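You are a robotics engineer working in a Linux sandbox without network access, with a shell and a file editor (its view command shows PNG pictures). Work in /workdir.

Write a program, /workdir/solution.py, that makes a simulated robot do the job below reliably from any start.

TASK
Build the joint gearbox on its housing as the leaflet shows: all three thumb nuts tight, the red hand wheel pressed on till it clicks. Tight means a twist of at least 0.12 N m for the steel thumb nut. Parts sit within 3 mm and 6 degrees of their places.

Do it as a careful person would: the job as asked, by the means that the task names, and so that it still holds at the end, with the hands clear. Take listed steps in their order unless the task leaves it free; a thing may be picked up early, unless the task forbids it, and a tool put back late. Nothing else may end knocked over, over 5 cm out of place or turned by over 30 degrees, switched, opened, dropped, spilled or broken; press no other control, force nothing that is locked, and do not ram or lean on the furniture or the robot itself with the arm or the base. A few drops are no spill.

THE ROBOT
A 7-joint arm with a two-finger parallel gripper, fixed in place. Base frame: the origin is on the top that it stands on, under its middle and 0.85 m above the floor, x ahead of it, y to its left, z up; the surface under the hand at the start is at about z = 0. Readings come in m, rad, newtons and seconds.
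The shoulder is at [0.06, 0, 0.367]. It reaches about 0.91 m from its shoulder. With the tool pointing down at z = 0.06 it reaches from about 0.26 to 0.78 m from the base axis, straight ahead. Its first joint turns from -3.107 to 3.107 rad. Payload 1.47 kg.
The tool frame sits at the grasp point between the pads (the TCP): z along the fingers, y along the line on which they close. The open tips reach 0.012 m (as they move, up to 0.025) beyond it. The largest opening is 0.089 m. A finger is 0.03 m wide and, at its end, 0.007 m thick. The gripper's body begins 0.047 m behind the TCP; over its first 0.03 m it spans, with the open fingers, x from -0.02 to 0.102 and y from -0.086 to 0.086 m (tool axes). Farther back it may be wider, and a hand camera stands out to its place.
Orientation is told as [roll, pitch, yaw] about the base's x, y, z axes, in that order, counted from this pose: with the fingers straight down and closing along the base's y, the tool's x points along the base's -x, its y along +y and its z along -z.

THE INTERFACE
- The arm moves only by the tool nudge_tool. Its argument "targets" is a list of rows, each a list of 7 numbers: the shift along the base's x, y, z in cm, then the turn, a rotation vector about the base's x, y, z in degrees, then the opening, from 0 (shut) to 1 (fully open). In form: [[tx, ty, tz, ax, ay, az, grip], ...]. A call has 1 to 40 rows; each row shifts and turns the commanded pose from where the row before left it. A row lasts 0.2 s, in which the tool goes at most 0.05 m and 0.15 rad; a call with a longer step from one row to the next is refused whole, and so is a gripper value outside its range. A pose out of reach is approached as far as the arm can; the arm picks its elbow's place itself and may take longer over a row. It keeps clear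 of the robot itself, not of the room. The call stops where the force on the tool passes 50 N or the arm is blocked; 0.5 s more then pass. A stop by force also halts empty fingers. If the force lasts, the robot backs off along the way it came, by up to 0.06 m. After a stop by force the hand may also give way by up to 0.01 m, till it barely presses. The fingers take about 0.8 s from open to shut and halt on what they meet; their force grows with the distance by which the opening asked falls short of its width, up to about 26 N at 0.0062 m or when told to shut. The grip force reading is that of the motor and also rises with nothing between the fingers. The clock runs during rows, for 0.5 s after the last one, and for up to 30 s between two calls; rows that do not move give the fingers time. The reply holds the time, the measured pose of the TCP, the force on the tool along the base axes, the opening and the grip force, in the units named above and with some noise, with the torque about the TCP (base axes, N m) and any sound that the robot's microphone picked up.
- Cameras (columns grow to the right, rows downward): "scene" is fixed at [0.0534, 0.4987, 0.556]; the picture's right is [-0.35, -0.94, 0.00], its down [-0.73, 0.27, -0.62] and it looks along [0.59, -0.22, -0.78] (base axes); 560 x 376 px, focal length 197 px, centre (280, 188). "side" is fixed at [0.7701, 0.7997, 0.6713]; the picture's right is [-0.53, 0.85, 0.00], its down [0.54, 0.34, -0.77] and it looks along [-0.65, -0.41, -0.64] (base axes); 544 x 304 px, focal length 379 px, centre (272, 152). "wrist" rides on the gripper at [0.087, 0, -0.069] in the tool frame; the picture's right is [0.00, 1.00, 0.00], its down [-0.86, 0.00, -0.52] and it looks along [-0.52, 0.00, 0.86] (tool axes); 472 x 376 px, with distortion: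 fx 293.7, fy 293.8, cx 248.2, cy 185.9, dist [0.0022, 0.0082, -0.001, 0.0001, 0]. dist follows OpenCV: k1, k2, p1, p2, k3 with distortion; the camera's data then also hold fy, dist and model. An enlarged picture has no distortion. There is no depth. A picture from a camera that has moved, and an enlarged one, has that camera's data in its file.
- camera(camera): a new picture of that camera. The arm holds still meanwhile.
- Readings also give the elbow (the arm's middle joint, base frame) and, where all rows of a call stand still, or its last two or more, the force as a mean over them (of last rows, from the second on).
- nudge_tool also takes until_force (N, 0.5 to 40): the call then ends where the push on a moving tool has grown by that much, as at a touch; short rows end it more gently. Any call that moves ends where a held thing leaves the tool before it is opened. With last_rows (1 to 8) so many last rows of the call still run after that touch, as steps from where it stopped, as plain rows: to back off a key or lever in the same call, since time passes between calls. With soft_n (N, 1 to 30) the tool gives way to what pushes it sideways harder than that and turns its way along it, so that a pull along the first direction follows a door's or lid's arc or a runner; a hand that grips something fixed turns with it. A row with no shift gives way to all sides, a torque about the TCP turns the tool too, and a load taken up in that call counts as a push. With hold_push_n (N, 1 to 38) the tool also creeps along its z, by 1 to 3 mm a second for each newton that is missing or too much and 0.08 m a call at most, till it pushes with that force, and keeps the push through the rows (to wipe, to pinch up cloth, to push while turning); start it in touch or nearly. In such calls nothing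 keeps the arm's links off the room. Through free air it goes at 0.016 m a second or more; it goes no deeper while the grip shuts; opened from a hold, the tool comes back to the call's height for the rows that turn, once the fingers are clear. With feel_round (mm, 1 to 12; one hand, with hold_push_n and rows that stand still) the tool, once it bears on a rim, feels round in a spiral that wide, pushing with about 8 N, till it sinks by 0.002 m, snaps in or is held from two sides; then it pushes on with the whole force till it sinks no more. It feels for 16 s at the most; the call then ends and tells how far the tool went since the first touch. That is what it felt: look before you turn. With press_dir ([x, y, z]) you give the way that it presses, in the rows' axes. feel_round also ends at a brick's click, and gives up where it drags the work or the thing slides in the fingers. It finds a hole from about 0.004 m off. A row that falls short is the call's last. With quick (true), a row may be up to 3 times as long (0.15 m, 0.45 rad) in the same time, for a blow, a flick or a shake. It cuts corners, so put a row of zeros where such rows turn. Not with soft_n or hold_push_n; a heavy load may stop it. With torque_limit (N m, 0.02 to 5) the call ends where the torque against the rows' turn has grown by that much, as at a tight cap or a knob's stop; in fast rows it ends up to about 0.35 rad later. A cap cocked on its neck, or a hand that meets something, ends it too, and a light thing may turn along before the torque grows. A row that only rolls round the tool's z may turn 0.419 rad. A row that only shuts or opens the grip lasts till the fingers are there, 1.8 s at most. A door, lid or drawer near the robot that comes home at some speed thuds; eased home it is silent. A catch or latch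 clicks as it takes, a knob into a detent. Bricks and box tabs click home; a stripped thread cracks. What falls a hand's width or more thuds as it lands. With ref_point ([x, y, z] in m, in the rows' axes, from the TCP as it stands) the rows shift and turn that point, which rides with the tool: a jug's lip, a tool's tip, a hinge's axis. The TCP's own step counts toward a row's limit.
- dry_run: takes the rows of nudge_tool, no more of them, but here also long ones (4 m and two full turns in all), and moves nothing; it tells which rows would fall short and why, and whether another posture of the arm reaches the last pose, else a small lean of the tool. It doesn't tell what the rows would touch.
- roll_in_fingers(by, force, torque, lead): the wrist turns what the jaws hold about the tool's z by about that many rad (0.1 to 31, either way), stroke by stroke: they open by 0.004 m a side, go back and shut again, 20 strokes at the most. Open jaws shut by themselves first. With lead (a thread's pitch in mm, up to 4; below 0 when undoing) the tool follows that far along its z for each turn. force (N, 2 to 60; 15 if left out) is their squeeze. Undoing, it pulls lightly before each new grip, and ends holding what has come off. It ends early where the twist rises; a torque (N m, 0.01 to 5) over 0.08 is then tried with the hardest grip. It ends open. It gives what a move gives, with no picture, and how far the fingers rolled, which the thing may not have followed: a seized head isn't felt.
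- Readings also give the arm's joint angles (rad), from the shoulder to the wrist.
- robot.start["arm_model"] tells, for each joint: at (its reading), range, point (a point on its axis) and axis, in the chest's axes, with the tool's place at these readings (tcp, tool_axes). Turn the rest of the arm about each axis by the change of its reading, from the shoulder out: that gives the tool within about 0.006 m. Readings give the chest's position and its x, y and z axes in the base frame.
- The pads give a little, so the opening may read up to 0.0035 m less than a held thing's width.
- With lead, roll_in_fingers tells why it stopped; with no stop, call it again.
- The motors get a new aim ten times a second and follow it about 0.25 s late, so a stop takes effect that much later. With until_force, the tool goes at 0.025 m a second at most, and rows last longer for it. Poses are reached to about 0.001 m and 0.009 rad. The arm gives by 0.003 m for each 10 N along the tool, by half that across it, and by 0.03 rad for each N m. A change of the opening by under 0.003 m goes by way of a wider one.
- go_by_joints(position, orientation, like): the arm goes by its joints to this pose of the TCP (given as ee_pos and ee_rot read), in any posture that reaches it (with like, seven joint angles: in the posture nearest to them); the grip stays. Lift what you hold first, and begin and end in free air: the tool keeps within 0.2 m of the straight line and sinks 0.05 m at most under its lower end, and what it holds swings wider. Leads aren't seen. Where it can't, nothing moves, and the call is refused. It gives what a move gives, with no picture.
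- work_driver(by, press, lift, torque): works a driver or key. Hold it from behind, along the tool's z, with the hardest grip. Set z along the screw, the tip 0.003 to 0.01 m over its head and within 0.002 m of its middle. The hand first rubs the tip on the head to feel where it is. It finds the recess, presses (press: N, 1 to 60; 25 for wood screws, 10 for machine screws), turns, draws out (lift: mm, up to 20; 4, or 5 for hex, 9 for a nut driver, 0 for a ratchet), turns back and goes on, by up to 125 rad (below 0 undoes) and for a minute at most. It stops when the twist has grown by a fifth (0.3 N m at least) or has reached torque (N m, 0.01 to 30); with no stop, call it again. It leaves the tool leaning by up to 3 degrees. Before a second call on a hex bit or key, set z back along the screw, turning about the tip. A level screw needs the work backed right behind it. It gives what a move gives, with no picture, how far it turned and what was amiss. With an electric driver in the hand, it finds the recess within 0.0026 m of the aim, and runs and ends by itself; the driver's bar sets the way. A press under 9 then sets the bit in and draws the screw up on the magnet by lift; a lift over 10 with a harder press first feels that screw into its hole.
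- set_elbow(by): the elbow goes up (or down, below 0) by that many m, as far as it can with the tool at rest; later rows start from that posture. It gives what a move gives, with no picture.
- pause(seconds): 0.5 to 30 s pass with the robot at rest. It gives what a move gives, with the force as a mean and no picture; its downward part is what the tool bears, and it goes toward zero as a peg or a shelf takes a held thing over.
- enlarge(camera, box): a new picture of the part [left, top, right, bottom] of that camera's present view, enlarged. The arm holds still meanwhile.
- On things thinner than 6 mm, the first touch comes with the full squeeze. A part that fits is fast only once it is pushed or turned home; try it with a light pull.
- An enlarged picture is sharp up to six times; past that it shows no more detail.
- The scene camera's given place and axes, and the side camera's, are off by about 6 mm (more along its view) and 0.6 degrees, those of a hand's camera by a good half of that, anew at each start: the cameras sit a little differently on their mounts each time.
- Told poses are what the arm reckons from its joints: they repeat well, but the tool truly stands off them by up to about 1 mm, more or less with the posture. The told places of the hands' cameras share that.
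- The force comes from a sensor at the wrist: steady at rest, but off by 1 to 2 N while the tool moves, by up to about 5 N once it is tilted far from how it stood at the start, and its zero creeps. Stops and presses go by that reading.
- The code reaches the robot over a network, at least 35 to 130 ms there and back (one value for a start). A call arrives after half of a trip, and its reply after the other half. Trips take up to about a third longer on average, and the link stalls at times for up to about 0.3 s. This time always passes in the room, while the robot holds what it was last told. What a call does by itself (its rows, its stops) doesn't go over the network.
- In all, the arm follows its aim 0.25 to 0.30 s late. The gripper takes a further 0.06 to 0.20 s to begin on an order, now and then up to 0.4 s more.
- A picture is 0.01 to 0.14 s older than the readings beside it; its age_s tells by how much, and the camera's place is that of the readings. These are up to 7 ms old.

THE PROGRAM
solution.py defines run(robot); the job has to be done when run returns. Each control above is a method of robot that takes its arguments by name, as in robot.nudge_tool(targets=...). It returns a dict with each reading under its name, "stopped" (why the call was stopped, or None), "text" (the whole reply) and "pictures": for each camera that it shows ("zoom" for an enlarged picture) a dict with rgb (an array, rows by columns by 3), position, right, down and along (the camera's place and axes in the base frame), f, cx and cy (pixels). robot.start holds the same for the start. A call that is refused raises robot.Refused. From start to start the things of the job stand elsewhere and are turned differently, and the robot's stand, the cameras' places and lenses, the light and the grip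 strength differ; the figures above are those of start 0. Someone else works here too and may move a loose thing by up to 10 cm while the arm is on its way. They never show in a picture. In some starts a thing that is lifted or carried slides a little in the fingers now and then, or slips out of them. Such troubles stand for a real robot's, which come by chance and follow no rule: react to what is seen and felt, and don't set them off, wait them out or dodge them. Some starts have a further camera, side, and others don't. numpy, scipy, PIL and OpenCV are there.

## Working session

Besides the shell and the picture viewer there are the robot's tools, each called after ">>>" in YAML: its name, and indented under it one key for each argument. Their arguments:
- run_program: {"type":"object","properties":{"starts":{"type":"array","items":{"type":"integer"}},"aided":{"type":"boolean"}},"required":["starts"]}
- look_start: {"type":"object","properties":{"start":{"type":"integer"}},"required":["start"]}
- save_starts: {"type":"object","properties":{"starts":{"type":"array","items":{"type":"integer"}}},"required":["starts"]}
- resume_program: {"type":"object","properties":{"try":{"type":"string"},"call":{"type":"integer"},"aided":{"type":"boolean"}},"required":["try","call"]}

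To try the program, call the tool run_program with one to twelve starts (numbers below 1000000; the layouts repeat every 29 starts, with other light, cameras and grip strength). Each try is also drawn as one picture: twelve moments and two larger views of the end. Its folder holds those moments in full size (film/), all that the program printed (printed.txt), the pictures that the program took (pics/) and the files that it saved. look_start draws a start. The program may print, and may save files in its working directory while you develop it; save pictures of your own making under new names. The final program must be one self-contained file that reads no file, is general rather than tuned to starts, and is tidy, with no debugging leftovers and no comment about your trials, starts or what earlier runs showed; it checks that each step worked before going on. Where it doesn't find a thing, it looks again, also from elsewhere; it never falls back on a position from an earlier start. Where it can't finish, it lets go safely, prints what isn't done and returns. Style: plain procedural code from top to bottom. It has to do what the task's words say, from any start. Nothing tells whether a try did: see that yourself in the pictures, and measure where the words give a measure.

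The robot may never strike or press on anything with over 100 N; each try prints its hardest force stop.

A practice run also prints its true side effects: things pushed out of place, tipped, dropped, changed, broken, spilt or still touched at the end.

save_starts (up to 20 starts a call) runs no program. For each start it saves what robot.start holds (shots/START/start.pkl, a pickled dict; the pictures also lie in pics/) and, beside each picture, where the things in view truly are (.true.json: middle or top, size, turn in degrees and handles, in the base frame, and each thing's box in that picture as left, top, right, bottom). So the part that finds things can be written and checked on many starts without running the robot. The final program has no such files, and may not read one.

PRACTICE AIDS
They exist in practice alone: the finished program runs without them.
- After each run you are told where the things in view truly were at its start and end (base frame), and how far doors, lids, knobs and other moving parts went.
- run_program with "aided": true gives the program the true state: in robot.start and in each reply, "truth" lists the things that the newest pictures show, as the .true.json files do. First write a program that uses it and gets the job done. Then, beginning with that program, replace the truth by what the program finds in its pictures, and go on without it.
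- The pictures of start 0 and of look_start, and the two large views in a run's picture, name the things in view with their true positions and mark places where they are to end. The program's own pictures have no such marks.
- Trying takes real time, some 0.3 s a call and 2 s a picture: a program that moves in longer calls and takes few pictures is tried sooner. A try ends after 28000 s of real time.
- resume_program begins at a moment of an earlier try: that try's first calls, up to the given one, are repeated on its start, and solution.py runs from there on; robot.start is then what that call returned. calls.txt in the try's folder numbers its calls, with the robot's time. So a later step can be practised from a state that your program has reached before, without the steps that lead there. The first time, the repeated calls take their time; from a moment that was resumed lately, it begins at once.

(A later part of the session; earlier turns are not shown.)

```bash
cd /workdir && cat dev/l_hand.py dev/z_dev.py dev/env.py dev/fake.py dev/t_fake.py dev/t_plan.py build.sh
```

```text
# ---------------------------------------------------------------- handling a part

def span_of(kind):
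    return 1.15 * np.hypot(2 * radius_of(kind), height_of(kind)) + 0.012


def neighbours(part):
    return [other for other in world["fixed"][:1] + world["parts"]
            if other is not part and np.linalg.norm(middle_of(other) - middle_of(part)) < 0.13]


def look_closely(part):
    """Corrects the pose of a loose part from where the hand hovers. Tells whether the part is there."""
    kind, frame = part["kind"], part["pose"]
    view = close_up(middle_of(part), span_of(kind))
    edges_of, tilt = edges_for(kind, neighbours(part)), 1e-5 if frame[2, 2] > 0.9999 else 2 * DEG
    piece = cut_out(view, kind, middle_of(part))
    slack, fits = [5 * MM, 5 * MM, 1e-6, tilt, tilt, 10 * DEG], []
    for shift in np.vstack([0 * X, 2.5 * MM * radial(around(6))]):
        fits.append(fit(edges_of, shifted(frame, shift), [view], np.array([2.5, 1.5, 1, 0.6, 0.5]) * MM, slack,
                        pivot=Z * height_of(kind) / 2))
    found, score = max(fits, key=lambda entry: entry[1])
    colour = 1 if kind in GREY else colour_overlap(kind, found, [piece])
    log(" close", kind, "%.2f %.2f" % (score, colour), (found - frame)[:3, 3] * 1e3, rotvec_of(found[:3, :3] @ frame[:3, :3].T) / DEG)  # DEV
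    snap("close_" + kind, view, [(edges_of, found)])  # DEV
    if score > 0.45 and colour > 0.4:
        part["pose"] = found
    return score > 0.45 and colour > 0.4


def holding():
    """Whether the part is still between the fingers."""
    if arm["held"]:
        arm["held"]["pose"] = arm["tool"] @ arm["hold"]
    return bool(arm["held"]) and arm["width"] > arm["held width"] - 4 * MM


def let_go(back):
    """Opens the fingers a little and draws them back."""
    holding()
    arm["held"], arm["opening"] = None, max(arm["width"], arm["held width"]) + PLAY
    glide(arm["aim"], rest=2)
    glide(shifted(arm["aim"], back), speed=0.1)


def take(part, way):
    """Picks a part up. Tells whether the hand has it."""
    back = HOVER * way_in(way["tool"])
    set_fingers(way["width"] + PLAY)
    if not travel(shifted(way["tool"], back), way["joints"]):
        return False
    glide(shifted(way["tool"], back))
    if not look_closely(part):
        find_again(part)
        return False
    tool = part["pose"] @ inverse(way["hold"])
    glide(shifted(tool, 0.7 * back))
    glide(tool, until_force=5)
    if np.linalg.norm((arm["tool"] - tool)[:3, 3]) < 2.5 * MM:
        arm["opening"] = 0
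        glide(arm["aim"], rest=2)
    log(" grip %.1f of %.1f" % (arm["width"] * 1e3, way["width"] * 1e3), arm["force"])  # DEV
    arm["held width"] = min(arm["width"], way["width"])
    if not -4.5 * MM < arm["width"] - way["width"] < 2 * MM:
        arm["held width"] = way["width"]
        let_go(back)
        find_again(part)
        return False
    arm["held"], arm["hold"] = part, inverse(arm["tool"]) @ part["pose"]
    arm["hold"][1, 3] = way["hold"][1, 3]
    glide(shifted(tool, 0.5 * back + 0.5 * HOVER * Z), speed=0.06)
    return True


def measure_hold():
    """Looks how the part sits between the fingers. Tells whether it could be made out."""
    kind, frame = arm["held"]["kind"], arm["tool"] @ arm["hold"]
    view = close_up(apply(frame, Z * height_of(kind) / 2), span_of(kind))
    pinch = apply(inverse(arm["hold"]), Z * (fingertip(arm["width"]) - 4 * MM))
    slack = [0.3 * MM, 0.3 * MM, 0.5 * MM, 0.5 * DEG, 4 * DEG, 2 * DEG]
    found, score = fit(edges_for(kind), frame, [view], np.array([2, 1.2, 0.8, 0.5, 0.5]) * MM, slack,
                       arm["tool"][:3, :3], pinch)
    hold = inverse(arm["tool"]) @ found
    log(" hold", kind, "%.2f" % score, (apply(hold, pinch) - apply(arm["hold"], pinch)) * 1e3, rotvec_of(hold[:3, :3] @ arm["hold"][:3, :3].T) / DEG, "w %.1f" % (arm["width"] * 1e3), arm["force"])  # DEV
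    snap("hold_" + kind, view, [(edges_for(kind), found)])  # DEV
    if score > 0.4:
        arm["hold"] = hold
    return score > 0.4


def carry(goals, rise):
    """Brings the held part over the best of the goals, and returns that goal."""
    for _ in range(3):
        if not holding():
            break
        cost, goal, joints = best_goal(arm["held"], arm["hold"], arm["held width"], goals, rise, arm["joints"])
        if cost < np.inf and travel(shifted(goal @ inverse(arm["hold"]), Z * rise), joints):
            glide(shifted(goal @ inverse(arm["hold"]), Z * rise))
            measure_hold()
            glide(shifted(goal @ inverse(arm["hold"]), Z * rise))
            return goal if holding() else None
    return None


def height_over(goal):
    return (arm["tool"] @ arm["hold"] - goal)[2, 3]


def lower(goal, enough):
    """Lowers the held part to a goal, feeling for the way in where it catches. Tells whether it got down far enough."""
    tool = goal @ inverse(arm["hold"])
    for attempt in range(4):
        glide(shifted(tool, -Z * 0.5 * MM), speed=0.02, until_force=4)
        log("  over %.1f" % (height_over(goal) * 1e3))  # DEV
        if not holding() or height_over(goal) < enough or attempt == 3:
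            break
        glide(arm["aim"], hold_push_n=8, feel_round=2 + attempt, press_dir=[0, 0, -1])
        tool = pose([*arm["tool"][:2, 3], tool[2, 3]], tool[:3, :3])
    return height_over(goal) < enough


def screw_down():
    """Turns the held nut down till it is tight."""
    for _ in range(6):
        reply = note(arm["robot"].roll_in_fingers(by=31, force=15, torque=0.2, lead=1.0))
        log("  roll", arm["tool"][:3, 3] * 1e3, reply["stopped"], extra(reply), [k for k in reply if k not in ("text", "pictures")][12:])  # DEV
        arm["opening"] = arm["width"]
        snap("roll", close_up(apply(arm["tool"], Z * 0.025), 0.05), [(edges_for("nut"), arm["tool"] @ arm["hold"])])  # DEV
        if "tight" in reply["text"] or "twist" in reply["text"] or (arm["tool"] @ arm["hold"])[2, 3] < FLOOR_TOP + 0.0265:
            break


def check_seat(part, seat):
    """Looks whether a part that was let go sits in its seat, and keeps its exact pose."""
    kind = part["kind"]
    part["pose"] = seat
    view = close_up(middle_of(part), span_of(kind))
    edges_of = edges_for(kind, neighbours(part))
    found, score = fit(edges_of, seat, [view], np.array([1.5, 1, 0.6, 0.5]) * MM, [2 * MM, 2 * MM, 1e-6, 1e-6, 1e-6, 0.3])
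    log(" seat", kind, "%.2f" % score, (found - seat)[:3, 3] @ arm["tool"][:3, :3] * 1e3, rotvec_of(found[:3, :3] @ seat[:3, :3].T) / DEG)  # DEV
    snap("seat_" + kind, view, [(edges_of, found)])  # DEV
    part["pose"] = found
    return score > 0.4


def seats_for(kind, pin):
    """The poses in which a kind of part is in its place."""
    built = {part["kind"]: part["pose"] for part in world["parts"] if part["built"]}
    seat = world["housing"] @ pose(np.array([*pin, SEAT_HEIGHTS[kind]]) * MM)
    if kind in ("bearing", "disc"):
        cam = heading(inverse(world["housing"]) @ built["shaft"])
        seat = seat @ pose(3 * MM * radial(cam), turn(-Z * cam / 8))
    if kind == "flange":
        seat = pose(seat[:3, 3], built["disc"][:3, :3])
    return np.array([seat @ spun(angle) for angle in np.arange(0, 6.28, REPEATS.get(kind, 15 * DEG))])


def mount(kind, pin):
    """One attempt at putting a part of a kind in its place. Tells whether it is there now."""
    loose = [part for part in world["parts"] if part["kind"] == kind and not part["built"]]
    seats, rise = seats_for(kind, pin), (ENTRY_HEIGHTS[kind] - SEAT_HEIGHTS[kind] + 8) * MM
    keep_state((kind, pin))  # DEV
    for part in sorted(loose, key=lambda part: np.linalg.norm(middle_of(part) - seats[0, :3, 3]) - part["pose"][2, 2]):
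        way = plan_move(part, seats, rise)
        log(kind, np.round(pin), middle_of(part) * 1e3, "tilt %.0f" % (angle_between(part["pose"][:3, 2], Z) / DEG), way and "direct %d lean %.0f aside %.0f slant %.0f cost %.1f" % (way["direct"], way["lean"] / DEG, way["aside"] * 1e3, angle_between(way["tool"][:3, 2], -Z) / DEG, way["cost"]))  # DEV
        if way:
            break
    else:
        return False
    if not take(part, way):
        return False
    goal = carry(way["goals"], rise if way["direct"] else HOVER)
    if goal is None:
        let_go(Z * 0.01)
        find_again(part)
        return False
    if not way["direct"]:
        glide(shifted(goal @ inverse(arm["hold"]), Z * 5 * MM), speed=0.06)
        glide(shifted(goal @ inverse(arm["hold"]), -Z * 2 * MM), speed=0.006, until_force=2.5)
        let_go(HOVER * way_in(arm["tool"]))
        part["pose"] = goal
        return False
    if kind == "bearing":
        centred = pose([*world["housing"][:2, 3], goal[2, 3]], goal[:3, :3])
        glide(shifted(centred @ inverse(arm["hold"]), Z * rise))
        lower(shifted(centred, Z * 0.017), 2 * MM)
        glide(shifted(goal @ inverse(arm["hold"]), Z * 0.016))
    if kind == "nut":
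        down = lower(shifted(goal, Z * 9 * MM), 5 * MM)
        screw_down()
    elif kind == "wheel":
        down = lower(goal, 10 * MM)
        glide(arm["aim"], rest=10, hold_push_n=30)
        log("  over %.1f" % (height_over(goal) * 1e3))  # DEV
    else:
        down = lower(goal, 1.5 * MM)
    let_go(Z * max(HOVER, rise - height_of(kind) + 0.01))
    part["built"] = check_seat(part, goal) or down
    if not part["built"]:
        find_again(part)
    return part["built"]


# ---------------------------------------------------------------- the job

def run(robot):
    robot = Counting(robot)  # DEV
    arm.update(robot=robot, model=robot.start["arm_model"], chest=np.array(robot.start["chest position"]),
               lens=as_view(robot.start["pictures"]["wrist"]), correction=np.eye(4), opening=FULL_OPENING, held=None)
    note(robot.start)
    arm["mount"] = inverse(arm["tool"]) @ arm["lens"]["camera"]
    centre = [(0, 0)]
    steps = [(kind, pin) for kind, pins in (("shaft", centre), ("bearing", centre), ("disc", centre), ("roller", PINS),
                                            ("ring", centre), ("nut", STUDS), ("flange", centre), ("wheel", centre))
             for pin in pins]
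    if survey():
        while steps and any(mount(*steps[0]) for _ in range(4)):
            steps.pop(0)
    glide(shifted(arm["aim"], Z * 0.06))
    keep_state("end")  # DEV
    print("Not done: " + ", ".join(kind for kind, _ in steps) if steps else "The gearbox is built.")


import os, sys  # DEV
T0 = time.time()  # DEV
def log(*a):  # DEV
    np.set_printoptions(suppress=True, precision=2, linewidth=250)  # DEV
    with open('log.txt', 'a') as f: print('%d|%d' % (getattr(arm['robot'], 'n', 0), time.time() - T0), *a, file=f)  # DEV
def extra(r):  # DEV
    known = ('clock', 'ee_pos', 'ee_rot', 'ft_force', 'torque:', 'grip_width', 'grip_force', 'joint angles', 'elbow', 'chest', 'mean force')  # DEV
    return ' / '.join(l for l in r['text'].splitlines() if l.strip() and not l.startswith(known))[:420]  # DEV
def pack(v):  # DEV
    v = {k: x for k, x in v.items() if k != 'tones'}  # DEV
    v['rgb'] = cv2.imencode('.png', v['rgb'])[1]  # DEV
    if 'plain' in v: v['plain'] = pack(v['plain'])  # DEV
    return v  # DEV
def snap(tag, v, items):  # DEV
    im = cv2.resize(np.ascontiguousarray(v['rgb'][..., ::-1]), None, fx=1.5, fy=1.5, interpolation=cv2.INTER_CUBIC)  # DEV
    for (e, f), col in zip(items, [(0, 255, 0), (255, 0, 255), (255, 255, 0)] * 9):  # DEV
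        for p in (edge_pixels(v, f, e(f, v))[1] + .5) * 1.5 - .5: cv2.circle(im, (int(p[0] * 8), int(p[1] * 8)), 6, col, -1, cv2.LINE_AA, 3)  # DEV
    name = 's%04d_%s' % (getattr(arm['robot'], 'n', 0), tag)  # DEV
    cv2.imwrite(name + '.jpg', im)  # DEV
    with open('snaps.pkl', 'ab') as f: pickle.dump((name, pack(v), [f for _, f in items]), f)  # DEV
def keep_state(tag):  # DEV
    with open('states.pkl', 'ab') as f: pickle.dump((getattr(arm['robot'], 'n', 0), tag, {k: v for k, v in world.items() if k not in ('free', 'cloud', 'tried')}, {k: v for k, v in arm.items() if k not in ('robot', 'lens')}), f)  # DEV
class Counting:  # DEV
    def __init__(s, r): s.r, s.n, s.start, s.Refused = r, 0, r.start, r.Refused  # DEV
    def __getattr__(s, k):  # DEV
        s.n += 1  # DEV
        return getattr(s.r, k)  # DEV
import sys,os,pickle,json,time,glob
sys.path[:0]=['/workdir','/workdir/dev']
import solution as S
from solution import *
np.set_printoptions(suppress=True,linewidth=200,precision=3)
def unpack(v):
    v=dict(v); v['rgb']=cv2.imdecode(v['rgb'],1)
    if 'plain' in v: v['plain']=unpack(v['plain'])
    return v
def load(n):
    D=pickle.load(open(sorted(glob.glob(f'/workdir/runs/*_start{n}/survey.pkl'))[-1],'rb'))
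    for k in('sharp','own'): D[k]=[unpack(v) for v in D.get(k,[])]
    D['out']=[[unpack(v) for v in t] for t in D['out']]
    st=pickle.load(open(f'/workdir/shots/{n%29}/start.pkl','rb'))
    arm.update(model=st['arm_model'],chest=np.array(st['chest position']),held=None,width=FULL_OPENING,mount=D['mount'],correction=D['corr'],joints=np.array(st['joint angles']),lens=as_view(st['pictures']['wrist']))
    return D
def truth(n):
    T={}
    for c in('scene','side','wrist'):
        for t in json.load(open(f'/workdir/shots/{n%29}/pics/000_{c}.true.json'))['things']: T[tuple(t['centre'])]=t
    return list(T.values())
def bgr(v): return np.ascontiguousarray(v['rgb'][...,::-1])
def tile(ims,cols):
    h=max(i.shape[0] for i in ims); w=max(i.shape[1] for i in ims); M=np.zeros(((len(ims)+cols-1)//cols*h,cols*w,3),np.uint8)
    for k,i in enumerate(ims): M[k//cols*h:k//cols*h+i.shape[0],k%cols*w:k%cols*w+i.shape[1]]=i if i.ndim==3 else i[...,None]
    return M
def show(im,name='t'): cv2.imwrite(f'/workdir/pics/{name}.png',im)
def draw(v,kind,frame,sc=2,col=(0,255,0)):
    im=cv2.resize(bgr(v),None,fx=sc,fy=sc,interpolation=cv2.INTER_CUBIC)
    for p in (edge_pixels(v,frame,edges_for(kind)(frame,v))[1]+.5)*sc-.5: cv2.circle(im,(int(p[0]*8),int(p[1]*8)),4,col,-1,cv2.LINE_AA,3)
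    return im
KEY={'shaft':'shaft','bearing':'bearing','roller':'roller','disc':'disc','ring':'cover ring','flange':'flange','nut':'nut','wheel':'wheel'}
def match(p,T):
    c=[(np.linalg.norm(middle_of(p)-t['centre'])*1e3,t['tilt'],t['yaw']) for t in T if KEY[p['kind']] in t['name']]
    return min(c) if c and min(c)[0]<15 else None
def prep(n):
    D=load(n); B=D['board']; world.clear(); world.update(board=B,map=B,fixed=[],parts=[]); D['hs']=fit_board(D['sharp']); B=world['board']
    return D
def cloud(n,D):
    f=f'/workdir/dev/cache/cloud{n}.npy'
    if not os.path.exists(f):
        t=time.time(); P=[v['plain'] for v in D['sharp']]; np.save(f,solid_cloud([P[k:k+3] for k in (0,2,4)]+D['out'])); print('cloud',time.time()-t)
    world['cloud']=np.load(f)
"""kinematic stand-in for the robot, to check code paths offline"""
import pickle, numpy as np
from scipy.spatial.transform import Rotation
class Fake:
    class Refused(Exception): pass
    def __init__(s,S,n):
        s.S=S; s.start=pickle.load(open(f'/workdir/shots/{n}/start.pkl','rb')); s.q=np.array(s.start['joint angles']); s.w=0.0888; s.n=0; s.pics=0
        s.T=S.pose(s.start['ee_pos'],Rotation.from_euler('xyz',s.start['ee_rot']).as_matrix()@S.TOOL_DOWN)
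    def rep(s):
        s.n+=1
        return {'ee_pos':s.T[:3,3].copy(),'ee_rot':Rotation.from_matrix(s.T[:3,:3]@s.S.TOOL_DOWN).as_euler('xyz'),'joint angles':s.q.copy(),'grip_width':s.w,'ft_force':[0,0,0],'torque':[0,0,0],'grip_force':0,'stopped':None,'text':'','clock':0}
    def nudge_tool(s,targets,**k):
        for r in targets:
            s.T=s.S.pose(s.T[:3,3]+np.array(r[:3])/100,s.S.turn(np.radians(r[3:6]))@s.T[:3,:3]); s.w=r[6]*0.0889
        s.q=s.S.solve_joints(s.T[None],s.q[None])[0][0]; return s.rep()
    def go_by_joints(s,position,orientation,like):
        s.T=s.S.pose(position,Rotation.from_euler('xyz',orientation).as_matrix()@s.S.TOOL_DOWN); s.q=np.array(like); return s.rep()
    def pic(s):
        p=dict(s.start['pictures']['wrist']); C=s.T@s.S.arm['mount']; s.pics+=1
        p.update(position=C[:3,3],right=C[:3,0],down=C[:3,1],along=C[:3,2]); return p
    def camera(s,camera): return {**s.rep(),'pictures':{camera:s.pic()}}
    def enlarge(s,camera,box):
        assert box[0]>=0 and box[1]>=0 and box[2]<=472 and box[3]<=376
        p=s.pic(); k=472/(box[2]-box[0]); p.update(f=p['f']*k,cx=(p['cx']-box[0])*k,cy=(p['cy']-box[1])*k,dist=None); return {**s.rep(),'pictures':{'zoom':p}}
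"""runs the job steps on the kinematic stand-in, with vision stubbed out"""
exec(open('/workdir/dev/env.py').read())
import fake
n=int(sys.argv[1]); os.makedirs(f'/tmp/w{n}',exist_ok=True); os.chdir(f'/tmp/w{n}'); os.system('rm -f *')
class F(fake.Fake):
    def rep(s):
        r=super().rep()
        if s.w==0: r['grip_width']=s.last-S.PLAY
        else: s.last=s.w
        return r
    def roll_in_fingers(s,**k): return {**s.rep(),'text':'tight'}
R=F(S,n); f0=S.fit
if len(sys.argv)>2:
    S.fit=lambda e,fr,*a,**k:(f0(e,fr,*a,**k) and fr,0.9); sv=S.survey; S.solid_cloud=lambda t:np.load(f'/workdir/dev/cache/cloud{n}.npy'); S.spot_parts=lambda *a:0
else:
    S.fit=lambda e,fr,*a,**k:(fr,0.9); sv=lambda:glide(shifted(arm['tool'],Z*0.05))
S.colour_overlap=lambda *a:1
def survey():
    sv(); world.update(pickle.load(open(f'/tmp/world{n}.pkl','rb'))); build_map()
    for p in world['parts']: p['pose']=grounded(p['kind'],p['pose']); p['built']=False
    if len(sys.argv)>2: look_for('nut',np.array([.3,.6,0]),0.13)
    return True
S.survey=survey; S.snap=lambda *a:0
S.run(R); print(R.n,R.pics)
exec(open('/workdir/dev/env.py').read())
for n in map(int,sys.argv[1:]):
    D=load(n); del D; world.clear(); world.update(pickle.load(open(f'/tmp/world{n}.pkl','rb'))); t=time.time(); build_map(); print(n,'map %.1f'%(time.time()-t),end=' '); H=world['housing']; t=time.time()
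    for kind in ('shaft','bearing','disc','roller','ring','nut','flange','wheel'):
        for k,p in enumerate(sorted([p for p in world['parts'] if p['kind']==kind],key=lambda p:-p['pose'][2,2])):
            xy=PINS[k] if kind=='roller' else STUDS[k] if kind=='nut' else (3,0) if kind in('bearing','disc') else (0,0)
            z=dict(ring=20,nut=28,flange=2,wheel=41).get(kind,0)
            seats=np.array([H@pose(np.array([*xy,z])*MM)@spun(a) for a in np.arange(0,2*np.pi-1e-6,REPEATS.get(kind,15*DEG))])
            w=plan_move(p,seats,0.05)
            L=apply(inverse(world['board']),middle_of(p))
            if not w: print('\n   NONE',kind,L,'t%.0f'%(angle_between(p['pose'][:3,2],Z)/DEG),end='')
            elif not w['direct'] or w['cost']>2.5 or w['lean']>0.2: print('\n  ',kind,L,'t%.0f'%(angle_between(p['pose'][:3,2],Z)/DEG),'direct' if w['direct'] else 'stage t%.0f'%(angle_between(w['goals'][0][:3,2],Z)/DEG),'lean %.0f aside %.0f slant %.0f cost %.1f'%(w['lean']/DEG,w['aside']*1e3,angle_between(w['tool'][:3,2],-Z)/DEG,w['cost']),end='')
            p['pose']=seats[0]
    print('\n   %.0fs'%(time.time()-t))
#!/bin/bash
# concatenates the pieces; "./build.sh final" strips the DEV lines
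cd /workdir/dev && cat a_head.py a_sizes.py b_core.py c_pics.py d_fit.py e_room.py f_move.py g_look.py h_map.py i_find.py j_plan.py k_survey.py l_hand.py > ../solution.py
if [ "$1" = final ]; then sed -i '/# DEV$/d' ../solution.py; else cat z_dev.py "$@" >> ../solution.py; fi
python3 -m py_compile ../solution.py
```

>>> run_program:
  starts: [2,15,26]

```text
start 2: the program ran to its end; ended at 1001 s after 489 calls; force stops 0; side effects: none; picture: runs/009_start2/film.png
truly, at the start (base frame, m): red cam shaft middle [0.231, 0.563, 0.045], turned -149.0 degrees; ball bearing middle [0.38, 0.517, 0.024], turned 153.0 degrees; brass roller middle [0.119, 0.674, 0.01], turned -153.0 degrees; brass roller middle [0.097, 0.59, 0.01], turned -172.0 degrees; brass roller middle [0.103, 0.38, 0.01], turned 99.0 degrees; brass roller middle [0.129, 0.597, 0.01], turned -25.0 degrees; brass roller middle [0.163, 0.769, 0.01], turned -18.0 degrees; brass roller middle [0.131, 0.452, 0.01], turned -23.0 degrees; brass roller middle [0.078, 0.56, 0.01], turned -128.0 degrees; brass roller middle [0.328, 0.731, 0.01], turned -69.0 degrees; brass roller middle [0.275, 0.522, 0.028], turned -103.0 degrees; blue lobed disc middle [0.197, 0.265, 0.028], turned -70.0 degrees; cover ring middle [0.32, 0.175, 0.03], turned -90.0 degrees; yellow output flange middle [0.195, 0.155, 0.037], turned -90.0 degrees; steel thumb nut middle [0.311, 0.673, 0.025], turned 158.0 degrees; steel thumb nut middle [0.363, 0.731, 0.007], turned 25.0 degrees
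truly, at the end (base frame, m): red cam shaft middle [0.268, 0.41, 0.065], turned 16.0 degrees; ball bearing middle [0.269, 0.41, 0.044], turned 119.0 degrees; brass roller middle [0.239, 0.365, 0.048], turned -108.0 degrees; brass roller middle [0.217, 0.392, 0.048], turned -177.0 degrees; brass roller middle [0.275, 0.461, 0.048], turned 127.0 degrees; brass roller middle [0.239, 0.455, 0.048], turned -78.0 degrees; brass roller middle [0.305, 0.376, 0.048], turned 23.0 degrees; brass roller middle [0.305, 0.443, 0.048], turned -169.0 degrees; brass roller middle [0.217, 0.427, 0.048], turned -174.0 degrees; brass roller middle [0.274, 0.359, 0.048], turned -40.0 degrees; brass roller middle [0.317, 0.409, 0.058], turned -85.0 degrees; blue lobed disc middle [0.268, 0.41, 0.048], turned -92.0 degrees; cover ring middle [0.265, 0.409, 0.068], turned -50.0 degrees; yellow output flange middle [0.195, 0.155, 0.037], turned -90.0 degrees; steel thumb nut middle [0.239, 0.455, 0.074], turned -8.0 degrees; steel thumb nut middle [0.363, 0.731, 0.007], turned 25.0 degrees
Not done: nut, flange, wheel

start 15: the program ran to its end; ended at 1262 s after 568 calls; force stops 0; side effects: none; picture: runs/009_start15/film.png
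truly, at the start (base frame, m): red cam shaft middle [0.372, 0.498, 0.045], turned 146.0 degrees; ball bearing middle [0.378, 0.439, 0.024], turned 4.0 degrees; brass roller middle [0.12, 0.613, 0.01], turned -137.0 degrees; brass roller middle [0.09, 0.4, 0.01], turned -59.0 degrees; brass roller middle [0.186, 0.527, 0.028], turned -60.0 degrees; brass roller middle [0.274, 0.647, 0.028], turned -50.0 degrees; brass roller middle [0.217, 0.534, 0.028], turned -123.0 degrees; brass roller middle [0.377, 0.603, 0.028], turned -110.0 degrees; brass roller middle [0.412, 0.704, 0.01], turned -12.0 degrees; brass roller middle [0.309, 0.741, 0.01], turned 78.0 degrees; brass roller middle [0.175, 0.616, 0.028], turned -116.0 degrees; blue lobed disc middle [0.197, 0.265, 0.028], turned -70.0 degrees; cover ring middle [0.32, 0.175, 0.03], turned -90.0 degrees; yellow output flange middle [0.195, 0.155, 0.037], turned -90.0 degrees; steel thumb nut middle [0.12, 0.686, 0.007], turned -43.0 degrees; steel thumb nut middle [0.24, 0.706, 0.025], turned 155.0 degrees
truly, at the end (base frame, m): red cam shaft middle [0.268, 0.41, 0.065], turned 7.0 degrees; ball bearing middle [0.268, 0.41, 0.044], turned 18.0 degrees; brass roller middle [0.217, 0.392, 0.048], turned -124.0 degrees; brass roller middle [0.239, 0.455, 0.048], turned 135.0 degrees; brass roller middle [0.305, 0.443, 0.048], turned 1.0 degrees; brass roller middle [0.239, 0.365, 0.048], turned -8.0 degrees; brass roller middle [0.317, 0.41, 0.048], turned -152.0 degrees; brass roller middle [0.275, 0.461, 0.048], turned 23.0 degrees; brass roller middle [0.305, 0.376, 0.048], turned 30.0 degrees; brass roller middle [0.275, 0.358, 0.048], turned 106.0 degrees; brass roller middle [0.217, 0.428, 0.048],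 turned 154.0 degrees; blue lobed disc middle [0.268, 0.411, 0.048], turned -91.0 degrees; cover ring middle [0.266, 0.409, 0.062], turned -50.0 degrees; yellow output flange middle [0.265, 0.41, 0.059], turned -92.0 degrees; steel thumb nut middle [0.24, 0.365, 0.073], turned -171.0 degrees; steel thumb nut middle [0.24, 0.455, 0.073], turned 75.0 degrees
The gearbox is built.

start 26: the program ran to its end; ended at 1230 s after 575 calls; force stops 0; side effects: none; picture: runs/009_start26/film.png
truly, at the start (base frame, m): red cam shaft middle [0.111, 0.468, 0.027], turned -9.0 degrees; ball bearing middle [0.29, 0.283, 0.024], turned -143.0 degrees; brass roller middle [0.239, 0.51, 0.028], turned -125.0 degrees; brass roller middle [0.207, 0.524, 0.028], turned 12.0 degrees; brass roller middle [0.291, 0.567, 0.028], turned -11.0 degrees; brass roller middle [0.157, 0.497, 0.028], turned 82.0 degrees; brass roller middle [0.218, 0.783, 0.01], turned -128.0 degrees; brass roller middle [0.114, 0.316, 0.01], turned 116.0 degrees; brass roller middle [0.203, 0.612, 0.028], turned -93.0 degrees; brass roller middle [0.379, 0.346, 0.028], turned -83.0 degrees; brass roller middle [0.112, 0.692, 0.01], turned 174.0 degrees; blue lobed disc middle [0.197, 0.265, 0.028], turned -70.0 degrees; cover ring middle [0.32, 0.175, 0.03], turned -90.0 degrees; yellow output flange middle [0.195, 0.155, 0.037], turned -90.0 degrees; steel thumb nut middle [0.326, 0.594, 0.025], turned -74.0 degrees; steel thumb nut middle [0.252, 0.702, 0.025], turned -31.0 degrees
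truly, at the end (base frame, m): red cam shaft middle [0.268, 0.41, 0.065], turned 9.0 degrees; ball bearing middle [0.268, 0.41, 0.044], turned -140.0 degrees; brass roller middle [0.305, 0.443, 0.048], turned -135.0 degrees; brass roller middle [0.274, 0.46, 0.048], turned 42.0 degrees; brass roller middle [0.216, 0.392, 0.048], turned -21.0 degrees; brass roller middle [0.24, 0.454, 0.048], turned 97.0 degrees; brass roller middle [0.217, 0.427, 0.048], turned 111.0 degrees; brass roller middle [0.239, 0.365, 0.048], turned -64.0 degrees; brass roller middle [0.317, 0.409, 0.048], turned -140.0 degrees; brass roller middle [0.274, 0.358, 0.048], turned -96.0 degrees; blue lobed disc middle [0.268, 0.41, 0.048], turned -91.0 degrees; cover ring middle [0.266, 0.41, 0.062], turned -50.0 degrees; yellow output flange middle [0.265, 0.409, 0.075], turned -103.0 degrees; steel thumb nut middle [0.294, 0.421, 0.065], turned 108.0 degrees; steel thumb nut middle [0.239, 0.455, 0.074], turned 102.0 degrees; steel thumb nut middle [0.239, 0.365, 0.079], turned 121.0 degrees
Not done: flange, wheel
```

```bash
cd /workdir && cut -c1-420 runs/009_start15/log.txt | head -90
```

```text
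0|0 2 ['MemTotal:', '4080368', 'kB', 'MemFree:', '3658840', 'kB', 'MemAvailable:', '3715464']
12|25 calib 0.98 [  3.13   2.88 -10.38] [-0.21  0.07 -0.24]
15|31 true up 0.87 [264.7 410.5  38. ]
18|37 true up 0.86 [265.03 409.17  38.  ]
21|43 true up 0.86 [266.32 409.26  38.  ]
21|43 tilt [ 0.18 -0.02] left [ 0.04  0.06  0.05 -0.11 -0.08  0.05]
151|226 found [('disc', 0.82, [197, 265, 27], 0), ('flange', 0.9, [195, 155, 36], 0), ('ring', 0.96, [320, 175, 29], 0), ('wheel', 0.93, [117, 480, 8], 0), ('shaft', 0.84, [375, 496, 44], 0), ('roller', 0.91, [378, 603, 27], 0), ('roller', 0.9, [176, 616, 27], 0), ('roller', 0.86, [275, 647, 27], 0), ('roller', 0.84, [413, 704, 9], 0), ('roller', 0.84, [91, 400, 9], 0), ('roller', 0.84, [187, 527, 27], 0), ('roller',
163|257 housing 0.72 4 [265.32 409.88  37.65] -0.2921870097992497 moved [-0.35  0.12 -0.35]
163|258 shaft [0 0] [374.65 495.7   44.5 ] tilt 0 direct 1 lean 0 aside 0 slant 0 cost 0.4
167|263  close shaft 0.82 0.88 [-0.46 -0.57 -0.  ] [-0.   -0.    0.46]
169|265   glide [  0.    0.  -24.5] {'until_force': 5} err [-0.3  -0.33  0.82] F [-0.2  0.3  0.1] w 18.2 joints allow a turn about the tool's z of: [5.76, -1.396]
170|268  grip 12.2 of 12.0 [-0.25 -0.01 -0.05]
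175|279  hold shaft 0.90 [-0.01  0.13  0.2 ] [-0.26 -1.21  0.27] w 12.2 [-0.1  0.3 -0.2]
177|282   glide [  0.    0.  -38.5] {'until_force': 4} err [ 0.61  1.07 30.2 ] F [-0.2  0.4 -0.5] w 12.2 joints allow a turn about the tool's z of: [3.316, -4.363] / stopped in row 4: the force on the tool changed by as much as was asked; the commanded pose now lies on the row's line, as far along as the tool got
177|282   over 29.7
178|331   glide [0. 0. 0.] {'hold_push_n': 8, 'feel_round': 2, 'press_dir': [0, 0, -1]} err [  0.1  -0.3 -31.3] F [-0.25 -2.51  6.87] w 11.5 joints allow a turn about the tool's z of: [3.316, -4.363] / the tool went since the first touch: [0.0003, 0.0003, -0.0012]
179|334   glide [0.  0.  1.1] {'until_force': 4} err [ 0.   0.1 -1.1] F [-0.7 -0.6  4.1] w 11.5 joints allow a turn about the tool's z of: [3.316, -4.363]
179|334   over -1.6
182|339  seat shaft 0.81 [-0.18 -0.44 -0.  ] [0.   0.   8.32]
182|339 bearing [0 0] [378.64 438.78  24.  ] tilt 0 direct 1 lean 0 aside 0 slant 0 cost 1.3
187|344  close bearing 0.95 1.00 [-0.36 -0.05 -0.  ] [ 0. -0.  0.]
189|346   glide [ -0.   -0.  -24.5] {'until_force': 5} err [0.32 0.36 0.69] F [-0.2  0.1  0.1] w 38.7 joints allow a turn about the tool's z of: [2.967, -4.363]
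190|350  grip 32.0 of 32.0 [-0.3   0.01  0.17]
195|356  hold bearing 0.98 [ 0.05 -0.24  0.54] [-0.02  0.33  0.09] w 32.0 [-0.1 -0.1 -0.5]
198|361   glide [  0.    0.  -44.5] {'until_force': 4} err [0.63 0.54 0.46] F [-0.1  0.  -0.3] w 32.0 joints allow a turn about the tool's z of: [3.142, -4.363]
198|361   over -0.0
200|365   glide [  0.    0.  -16.5] {'until_force': 4} err [0.06 0.52 0.36] F [-0.2 -0.1 -0.3] w 32.0 joints allow a turn about the tool's z of: [3.142, -4.363]
200|365   over -0.1
203|369  seat bearing 0.93 [ 0.39 -0.53 -0.  ] [ 0. -0.  0.]
203|370 disc [0 0] [197.45 265.02  28.  ] tilt 0 direct 1 lean 10 aside 11 slant 10 cost 1.5
208|376  close disc 0.92 0.82 [-0.79 -0.18 -0.  ] [ 0.   -0.    0.07]
210|378   glide [ -1.07  -1.85 -24.41] {'until_force': 5} err [ 0.59  0.9  -0.24] F [ 0.  -0.2  0.2] w 48.0 joints allow a turn about the tool's z of: [3.84, -3.84]
211|381  grip 40.0 of 41.0 [-0.06 -0.08  0.39]
216|389  hold disc 0.94 [-0.45 -0.45  0.58] [-0.02  0.09 -0.12] w 40.0 [ 0.  -0.2 -0.7]
218|395   glide [  0.    0.  -61.5] {'until_force': 4} err [-0.99  0.52  1.12] F [ 0.   0.  -0.7] w 40.0 joints allow a turn about the tool's z of: [3.316, -4.189]
218|395   over 0.6
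221|399  seat disc 0.90 [ 0.1  -0.82 -0.01] [ 0.   -0.    0.43]
221|409 roller [52.  0.] [217.86 533.89  28.  ] tilt 0 direct 1 lean 10 aside 0 slant 10 cost 1.7
226|419  close roller 0.97 0.82 [-0.17  0.28 -0.  ] [-0.  0.  0.]
228|421   glide [ -1.85  -1.07 -24.41] {'until_force': 5} err [0.66 0.14 0.32] F [-0.1 -0.1 -0.2] w 21.8 joints allow a turn about the tool's z of: [2.793, -4.189]
229|424  grip 13.4 of 14.0 [-0.02 -0.11  0.02]
234|433  hold roller 0.98 [-0.06 -0.18  0.05] [ 0.09  0.18 -0.13] w 13.4 [ 0.  -0.2 -0.3]
236|440   glide [  0.    0.  -49.5] {'until_force': 4} err [-0.13  0.25  0.58] F [0.3 0.  0.1] w 13.4 joints allow a turn about the tool's z of: [2.793, -4.712] / stopped in row 13: the force on the tool changed by as much as was asked; the commanded pose now lies on the row's line, as far along as the tool got
236|440   over 0.1
239|444  seat roller 0.97 [-0.41 -0.39  0.07] [-0.  0. -0.]
239|455 roller [40. 33.] [186.87 526.92  28.  ] tilt 0 direct 1 lean 20 aside 0 slant 20 cost 1.8
244|467  close roller 0.98 0.94 [-0.03 -0.11 -0.  ] [0. 0. 0.]
246|468   glide [ -4.11   1.1  -24.13] {'until_force': 5} err [-0.12  0.12 -0.34] F [ 0.1 -0.2 -0.3] w 20.8 joints allow a turn about the tool's z of: [2.269, -5.061]
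247|471  grip 13.4 of 14.0 [ 0.29 -0.21 -0.19]
252|480  hold roller 0.98 [ 0.07 -0.35  0.27] [-0.02  0.18  0.33] w 13.4 [ 0.2 -0.2  0. ]
254|487   glide [  0.    0.  -49.5] {'until_force': 4} err [-0.78  0.32  0.45] F [ 0.  -0.4  1.3] w 13.4 joints allow a turn about the tool's z of: [3.316, -3.84]
254|487   over -0.0
257|492  seat roller 0.96 [-0.12 -0.7   0.05] [-0.  0. -0.]
257|502 roller [ 9. 51.] [377.81 602.76  28.  ] tilt 0 direct 1 lean 10 aside 0 slant 10 cost 1.9
261|514  close roller 0.97 0.91 [ 0.03 -0.23 -0.  ] [0. 0. 0.]
263|516   glide [ -1.51   1.51 -24.41] {'until_force': 5} err [0.54 0.69 0.52] F [ 0.1  0.4 -0.2] w 20.8 joints allow a turn about the tool's z of: [1.571, -5.236]
264|521  grip 13.4 of 14.0 [ 0.14  0.15 -0.35]
268|531  hold roller 0.99 [ 0.19 -0.32  0.41] [ 0.15  0.06 -0.38] w 13.4 [-0.2  0.  -0.2]
270|540   glide [  0.    0.  -49.5] {'until_force': 4} err [ 0.09 -0.36  0.26] F [-2.2 -0.2  1. ] w 13.4 joints allow a turn about the tool's z of: [4.014, -3.316]
270|540   over -0.3
273|544  seat roller 0.97 [ 0.1  -0.31 -0.02] [-0. -0. -0.]
273|550 roller [-26.  45.] [ 90.73 400.08  10.  ] tilt 0 direct 1 lean 10 aside 11 slant 10 cost 1.1
278|559  close roller 0.68 0.52 [-0.93 -0.76 -0.  ] [-0. -0.  0.]
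280|562   glide [  0.55  -2.06 -24.41] {'until_force': 5} err [0.45 0.17 0.25] F [0.1 0.2 0.5] w 20.8 joints allow a turn about the tool's z of: [4.014, -3.491]
281|564  grip 14.1 of 14.0 [0.07 0.15 0.31]
286|575  hold roller 0.97 [-0.02  0.02  0.12] [ 0.07 -0.08 -0.06] w 14.1 [ 0.1  0.2 -0.7]
288|581   glide [  0.    0.  -49.5] {'until_force': 4} err [-0.43  0.39  0.48] F [ 0.2  0.1 -0.7] w 14.1 joints allow a turn about the tool's z of: [1.571, -6.109]
288|581   over -0.1
291|585  seat roller 0.94 [-0.49 -0.23  0.09] [-0.  0. -0.]
291|592 roller [-49.  18.] [176.   615.84  28.  ] tilt 0 direct 1 lean 0 aside 11 slant 0 cost 0.8
296|604  close roller 0.99 0.90 [-0.85  0.29 -0.  ] [-0.  0.  0.]
298|607   glide [ -0.    0.  -24.5] {'until_force': 5} err [-0.1  -0.1  -0.03] F [ 0.1  0.  -0.3] w 20.8 joints allow a turn about the tool's z of: [3.491, -3.665]
299|611  grip 14.1 of 14.0 [ 0.2   0.04 -0.07]
303|621  hold roller 0.93 [-0.23 -0.07 -0.22] [-0.03 -0.19 -0.59] w 14.1 [-0.1 -0.1 -0.4]
305|627   glide [  0.    0.  -49.5] {'until_force': 4} err [-0.06 -0.05  0.92] F [0.2 0.  0.6] w 14.1 joints allow a turn about the tool's z of: [2.269, -5.411]
305|627   over 0.5
308|631  seat roller 0.91 [-0.31 -0.78 -0.  ] [ 0. -0.  0.]
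308|635 roller [-49. -18.] [120.86 613.03  10.  ] tilt 0 direct 1 lean 0 aside 11 slant 0 cost 0.8
312|641  close roller 0.94 0.83 [-0.17  0.09 -0.  ] [-0.  0. -0.]
314|644   glide [ -0.   -0.  -24.5] {'until_force': 5} err [ 0.11 -0.22 -0.03] F [ 0.5  0.  -0.2] w 20.8 joints allow a turn about the tool's z of: [2.094, -5.061]
315|645  grip 13.4 of 14.0 [0.34 0.17 0.01]
319|651  hold roller 0.97 [-0.12 -0.12 -0.04] [ 0.03 -0.15 -1.02] w 13.4 [ 0.1  0.4 -0.3]
321|658   glide [  0.    0.  -49.5] {'until_force': 4} err [-0.05  0.28  0.44] F [ 0.2 -0.5  2. ] w 13.4 joints allow a turn about the tool's z of: [2.793, -4.887]
321|658   over 0.1
324|662  seat roller 0.94 [ 0.38 -0.46  0.01] [-0.  0. -0.]
324|669 roller [-26. -45.] [274.96 646.81  28.  ] tilt 0 direct 1 lean 0 aside 11 slant 0 cost 1.0
329|679  close roller 0.97 0.92 [-0.47  0.25 -0.  ] [-0.  0.  0.]
331|681   glide [  0.    0.  -24.5] {'until_force': 5} err [0.23 0.08 0.27] F [0.2 0.3 0. ] w 20.8 joints allow a turn about the tool's z of: [2.269, -4.363]
332|685  grip 13.4 of 14.0 [ 0.3   0.05 -0.02]
337|696  hold roller 0.96 [ 0.09 -0.04  0.34] [-0.06 -0.26 -0.31] w 13.4 [ 0.3  0.  -0.2]
```

View /workdir/runs/009_start15/film.png

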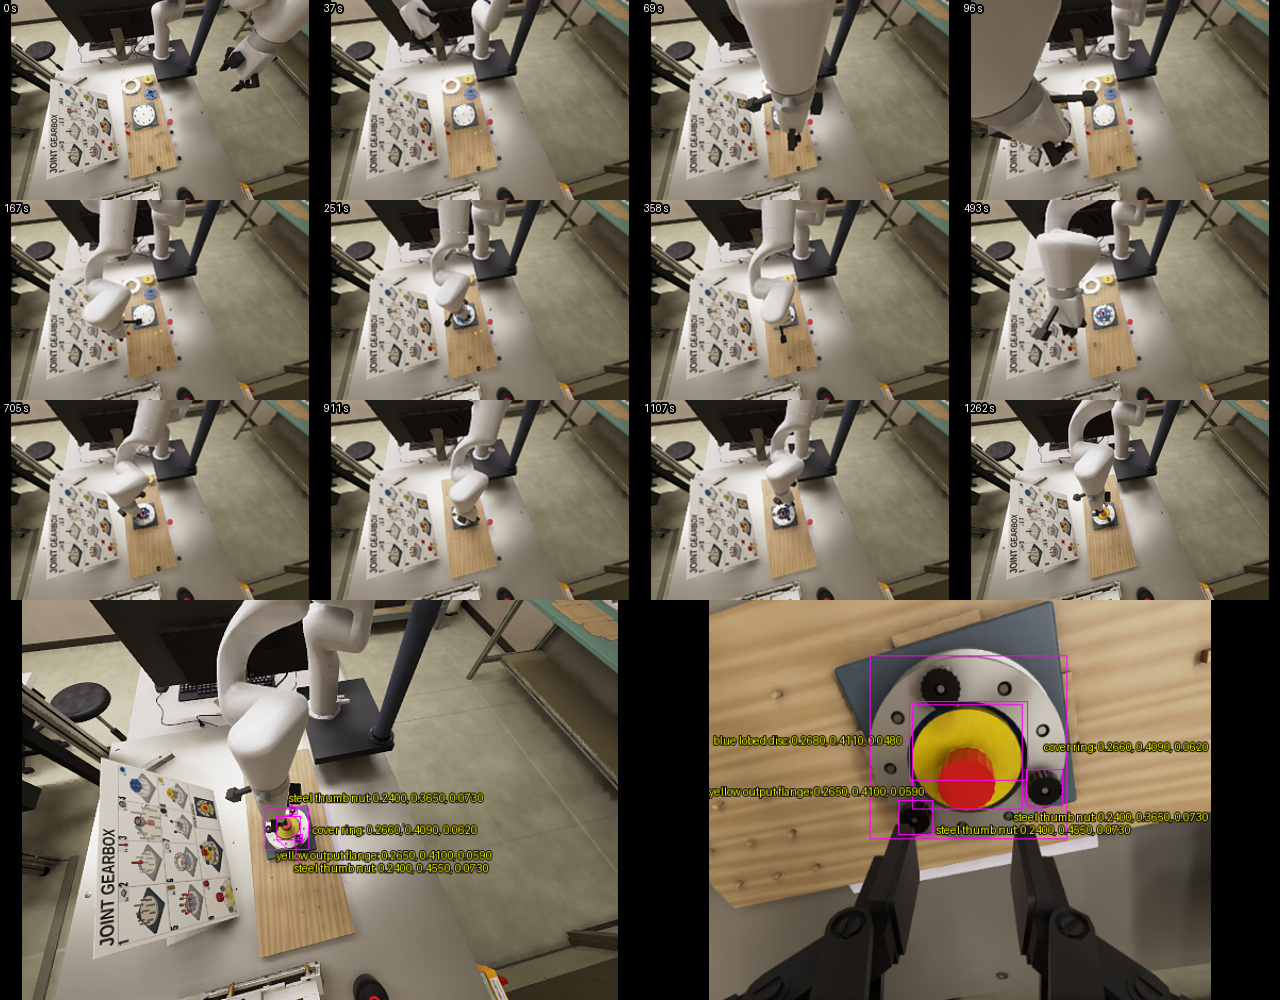

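```bash
cd /workdir && cat > lg.sh <<'E'
#!/bin/bash
sed -E "s/joints allow a turn about the tool's z of: \[[^]]*\]( \/ )?//; s/the force on the tool changed by as much as was asked; the commanded pose now lies on the row's line, as far along as the tool got/TOUCH/; s/ +/ /g; s/'//g" "$@"
E
chmod +x lg.sh; ./lg.sh runs/009_start15/log.txt | sed -n '/ ring \[/,$p' | cut -c1-400
```

```text
428|997 ring [0 0] [320.33 174.86 30. ] tilt 0 direct 1 lean 0 aside 0 slant 0 cost 1.0
432|1002 close ring 0.87 1.00 [-0.84 0.34 -0. ] [ 0. -0. 0.03]
434|1004 glide [ 0. -0. -24.5] {until_force: 5} err [-0.37 -0. -0.26] F [ 0.2 0.2 -0.1] w 34.6 
435|1008 grip 26.2 of 27.4 [0.31 0.19 0.26]
440|1019 hold ring 0.94 [-0.36 -0.53 0.13] [-0.02 0.04 0.98] w 26.2 [ 0.4 0.4 -1.8]
442|1030 glide [ 0. 0. -41.5] {until_force: 4} err [-0.46 0.05 0.28] F [-0.5 0.8 -1.9] w 26.2 stopped in row 11: TOUCH
442|1030 over -0.4
445|1035 seat ring 0.82 [-0.01 -0.45 0. ] [ 0. 0. -0.08]
445|1035 nut [52. 0.] [123.77 542.96 7. ] tilt 0 direct 1 lean 0 aside 0 slant 0 cost 2.7
450|1041 close nut 0.83 0.86 [-0.35 0.18 -0. ] [ 0. -0. 0.]
452|1043 glide [ 0. -0. -24.5] {until_force: 5} err [0.78 0.26 0.17] F [ 0.4 0.1 -0.3] w 28.8 
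453|1046 grip 20.8 of 21.6 [ 0.38 0.04 -0.04]
458|1056 hold nut 0.87 [ 0.13 -0.06 0.42] [-0.05 0.7 0.04] w 20.8 [ 0.2 0.3 -0.5]
460|1060 glide [ 0. 0. -12.5] {until_force: 4} err [0.06 0.04 0.58] F [ 0.5 0.2 -0.6] w 20.8 
460|1060 over 0.1
461|1205 roll [316.7 408.8 102. ] None fingers rolled: 17.628 / strokes: 7 [chest axes, fingers rolled, strokes]
463|1350 roll [317.1 408.7 101. ] None fingers rolled: 15.708 / strokes: 6 [chest axes, fingers rolled, strokes]
465|1438 roll [317.8 408.3 100.4] the twist at the wrist rose to the torque asked for fingers rolled: 5.76 / strokes: 4 / stopped: the twist at the wrist rose to the torque asked for [chest axes, fingers rolled, strokes]
469|1442 seat nut 0.88 [-0.19 -0.46 -0. ] [-0. 0. -0.]
469|1450 nut [-26. 45.] [241.06 705.84 25. ] tilt 0 direct 0 lean 10 aside 6 slant 10 cost 1.4
473|1459 close nut 0.86 0.82 [ 0. -0.4 -0. ] [-0. -0. 0.]
475|1461 glide [ -1.07 1.85 -24.41] {until_force: 5} err [ 0.53 -0.53 0.05] F [ 0.4 0.7 -1.1] w 28.2 
476|1465 grip 20.8 of 21.6 [ 0.53 0.69 -0.66]
480|1472 hold nut 0.89 [-0.03 -0.46 -0.03] [-0.07 1.92 -1.67] w 20.8 [ 0.6 0.4 -1.1]
483|1477 glide [ 0. 0. -7.] {until_force: 2.5} err [-0.47 1.29 2.77] F [ 0.6 0.5 -0.5] w 20.8 stopped in row 6: TOUCH
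485|1480 nut [-26. 45.] [ 55.63 529.88 7. ] tilt 0 direct 1 lean 0 aside 0 slant 0 cost 0.4
489|1483 close nut 0.87 0.76 [-1.55 1.34 -0. ] [ 0. -0. 0.]
491|1485 glide [ 0. -0. -24.5] {until_force: 5} err [ 0.12 -0.02 -0.43] F [ 0.3 0.5 -0.5] w 28.5 
492|1487 grip 22.1 of 21.6 [ 0.23 0.5 -0.28]
497|1494 hold nut 0.90 [ 0.07 -0.68 0.3 ] [-0.18 0.69 0.1 ] w 22.1 [ 0.3 0.6 -0.9]
499|1497 glide [ 0. 0. -12.5] {until_force: 4} err [0.04 0.3 3.3 ] F [ 0.5 0.6 -1. ] w 22.1 stopped in row 4: TOUCH
499|1497 over 2.8
500|1611 roll [240.6 455.3 105.8] None fingers rolled: 18.675 / strokes: 7 [chest axes, fingers rolled, strokes]
502|1738 roll [239.6 453.9 103.4] None fingers rolled: 15.708 / strokes: 6 [chest axes, fingers rolled, strokes]
504|1836 roll [239.4 454.3 101.5] the twist at the wrist rose to the torque asked for fingers rolled: 6.336 / strokes: 5 / stopped: the twist at the wrist rose to the torque asked for [chest axes, fingers rolled, strokes]
508|1841 seat nut 0.86 [-0.14 -0.33 0. ] [ 0. -0. 0.]
508|1841 nut [-26. -45.] [120.86 686.11 7. ] tilt 0 direct 1 lean 0 aside 0 slant 0 cost 0.6
512|1847 close nut 0.85 0.83 [-0.16 -0.23 -0. ] [ 0. -0. 0.]
514|1849 glide [ 0. -0. -24.5] {until_force: 5} err [ 0.4 -0.59 0.67] F [ 0.3 1.1 -0.3] w 28.2 
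515|1851 grip 21.8 of 21.6 [ 0.24 0.95 -0.37]
520|1860 hold nut 0.87 [ 0.08 -0.21 0.27] [-0.03 1.19 0.07] w 21.8 [ 0.3 0.7 -1. ]
522|1863 glide [ 0. 0. -12.5] {until_force: 4} err [-0.15 -0.5 0.73] F [ 0.3 1. -0.8] w 21.8 
522|1863 over 0.2
523|2006 roll [240.8 363.9 102.9] None fingers rolled: 17.802 / strokes: 7 [chest axes, fingers rolled, strokes]
525|2181 roll [240.4 363.8 101.5] None fingers rolled: 15.708 / strokes: 6 [chest axes, fingers rolled, strokes]
527|2309 roll [241.1 364. 100.9] the twist at the wrist rose to the torque asked for fingers rolled: 5.76 / strokes: 4 / stopped: the twist at the wrist rose to the torque asked for [chest axes, fingers rolled, strokes]
531|2314 seat nut 0.87 [ 0.1 -1.49 -0.04] [-0. 0. -0.]
531|2318 flange [0 0] [195.3 154.95 37. ] tilt 0 direct 1 lean 30 aside 11 slant 30 cost 2.5
535|2329 close flange 0.86 0.95 [-0.75 0.25 -0. ] [ 0. -0. 0.14]
537|2332 glide [ -6.13 -1.64 -23.67] {until_force: 5} err [-0.53 0.02 0.21] F [ 0.5 0.5 -0.2] w 35.2 
538|2340 grip 26.9 of 28.0 [0.6 0.48 0.15]
543|2354 hold flange 0.91 [-0.11 -0.37 0.47] [-0.09 0.22 0.08] w 26.9 [ 0.5 0.4 -1.1]
545|2364 glide [ 0. 0. -41.5] {until_force: 4} err [-0.49 -0.24 0.09] F [ 0.4 0.4 -0.9] w 26.9 
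545|2364 over -0.4
548|2369 seat flange 0.90 [ 0.04 -0.11 -0.02] [ 0. -0. 0.]
548|2369 wheel [0 0] [116.84 479.98 9. ] tilt 0 direct 1 lean 0 aside 0 slant 0 cost 0.5
553|2377 close wheel 0.86 0.97 [-0.76 0.39 -0. ] [-0. -0. 0.]
555|2381 glide [ -0. 0. -24.5] {until_force: 5} err [ 0.43 -0.07 -0.35] F [ 0.1 1. -0.1] w 40.0 
556|2384 grip 33.6 of 33.0 [0.04 0.96 0.12]
561|2397 hold wheel 0.87 [ 0.19 -0.27 0.43] [-0.07 0.13 0.09] w 33.6 [ 0.1 1. -0.5]
563|2407 glide [ 0. 0. -20.5] {until_force: 4} err [ 0.33 -0.19 0.77] F [0. 0.8 2.5] w 33.6 
563|2407 over 0.3
564|2423 glide [0. 0. 0.] {hold_push_n: 30} err [ 1.23 0.41 -18.03] F [-2.37 -6.3 21.03] w 33.3 heard: snap
564|2423 over -18.5
567|2432 seat wheel 0.86 [ 0.28 -0.34 0. ] [-0. -0. 0.]
```

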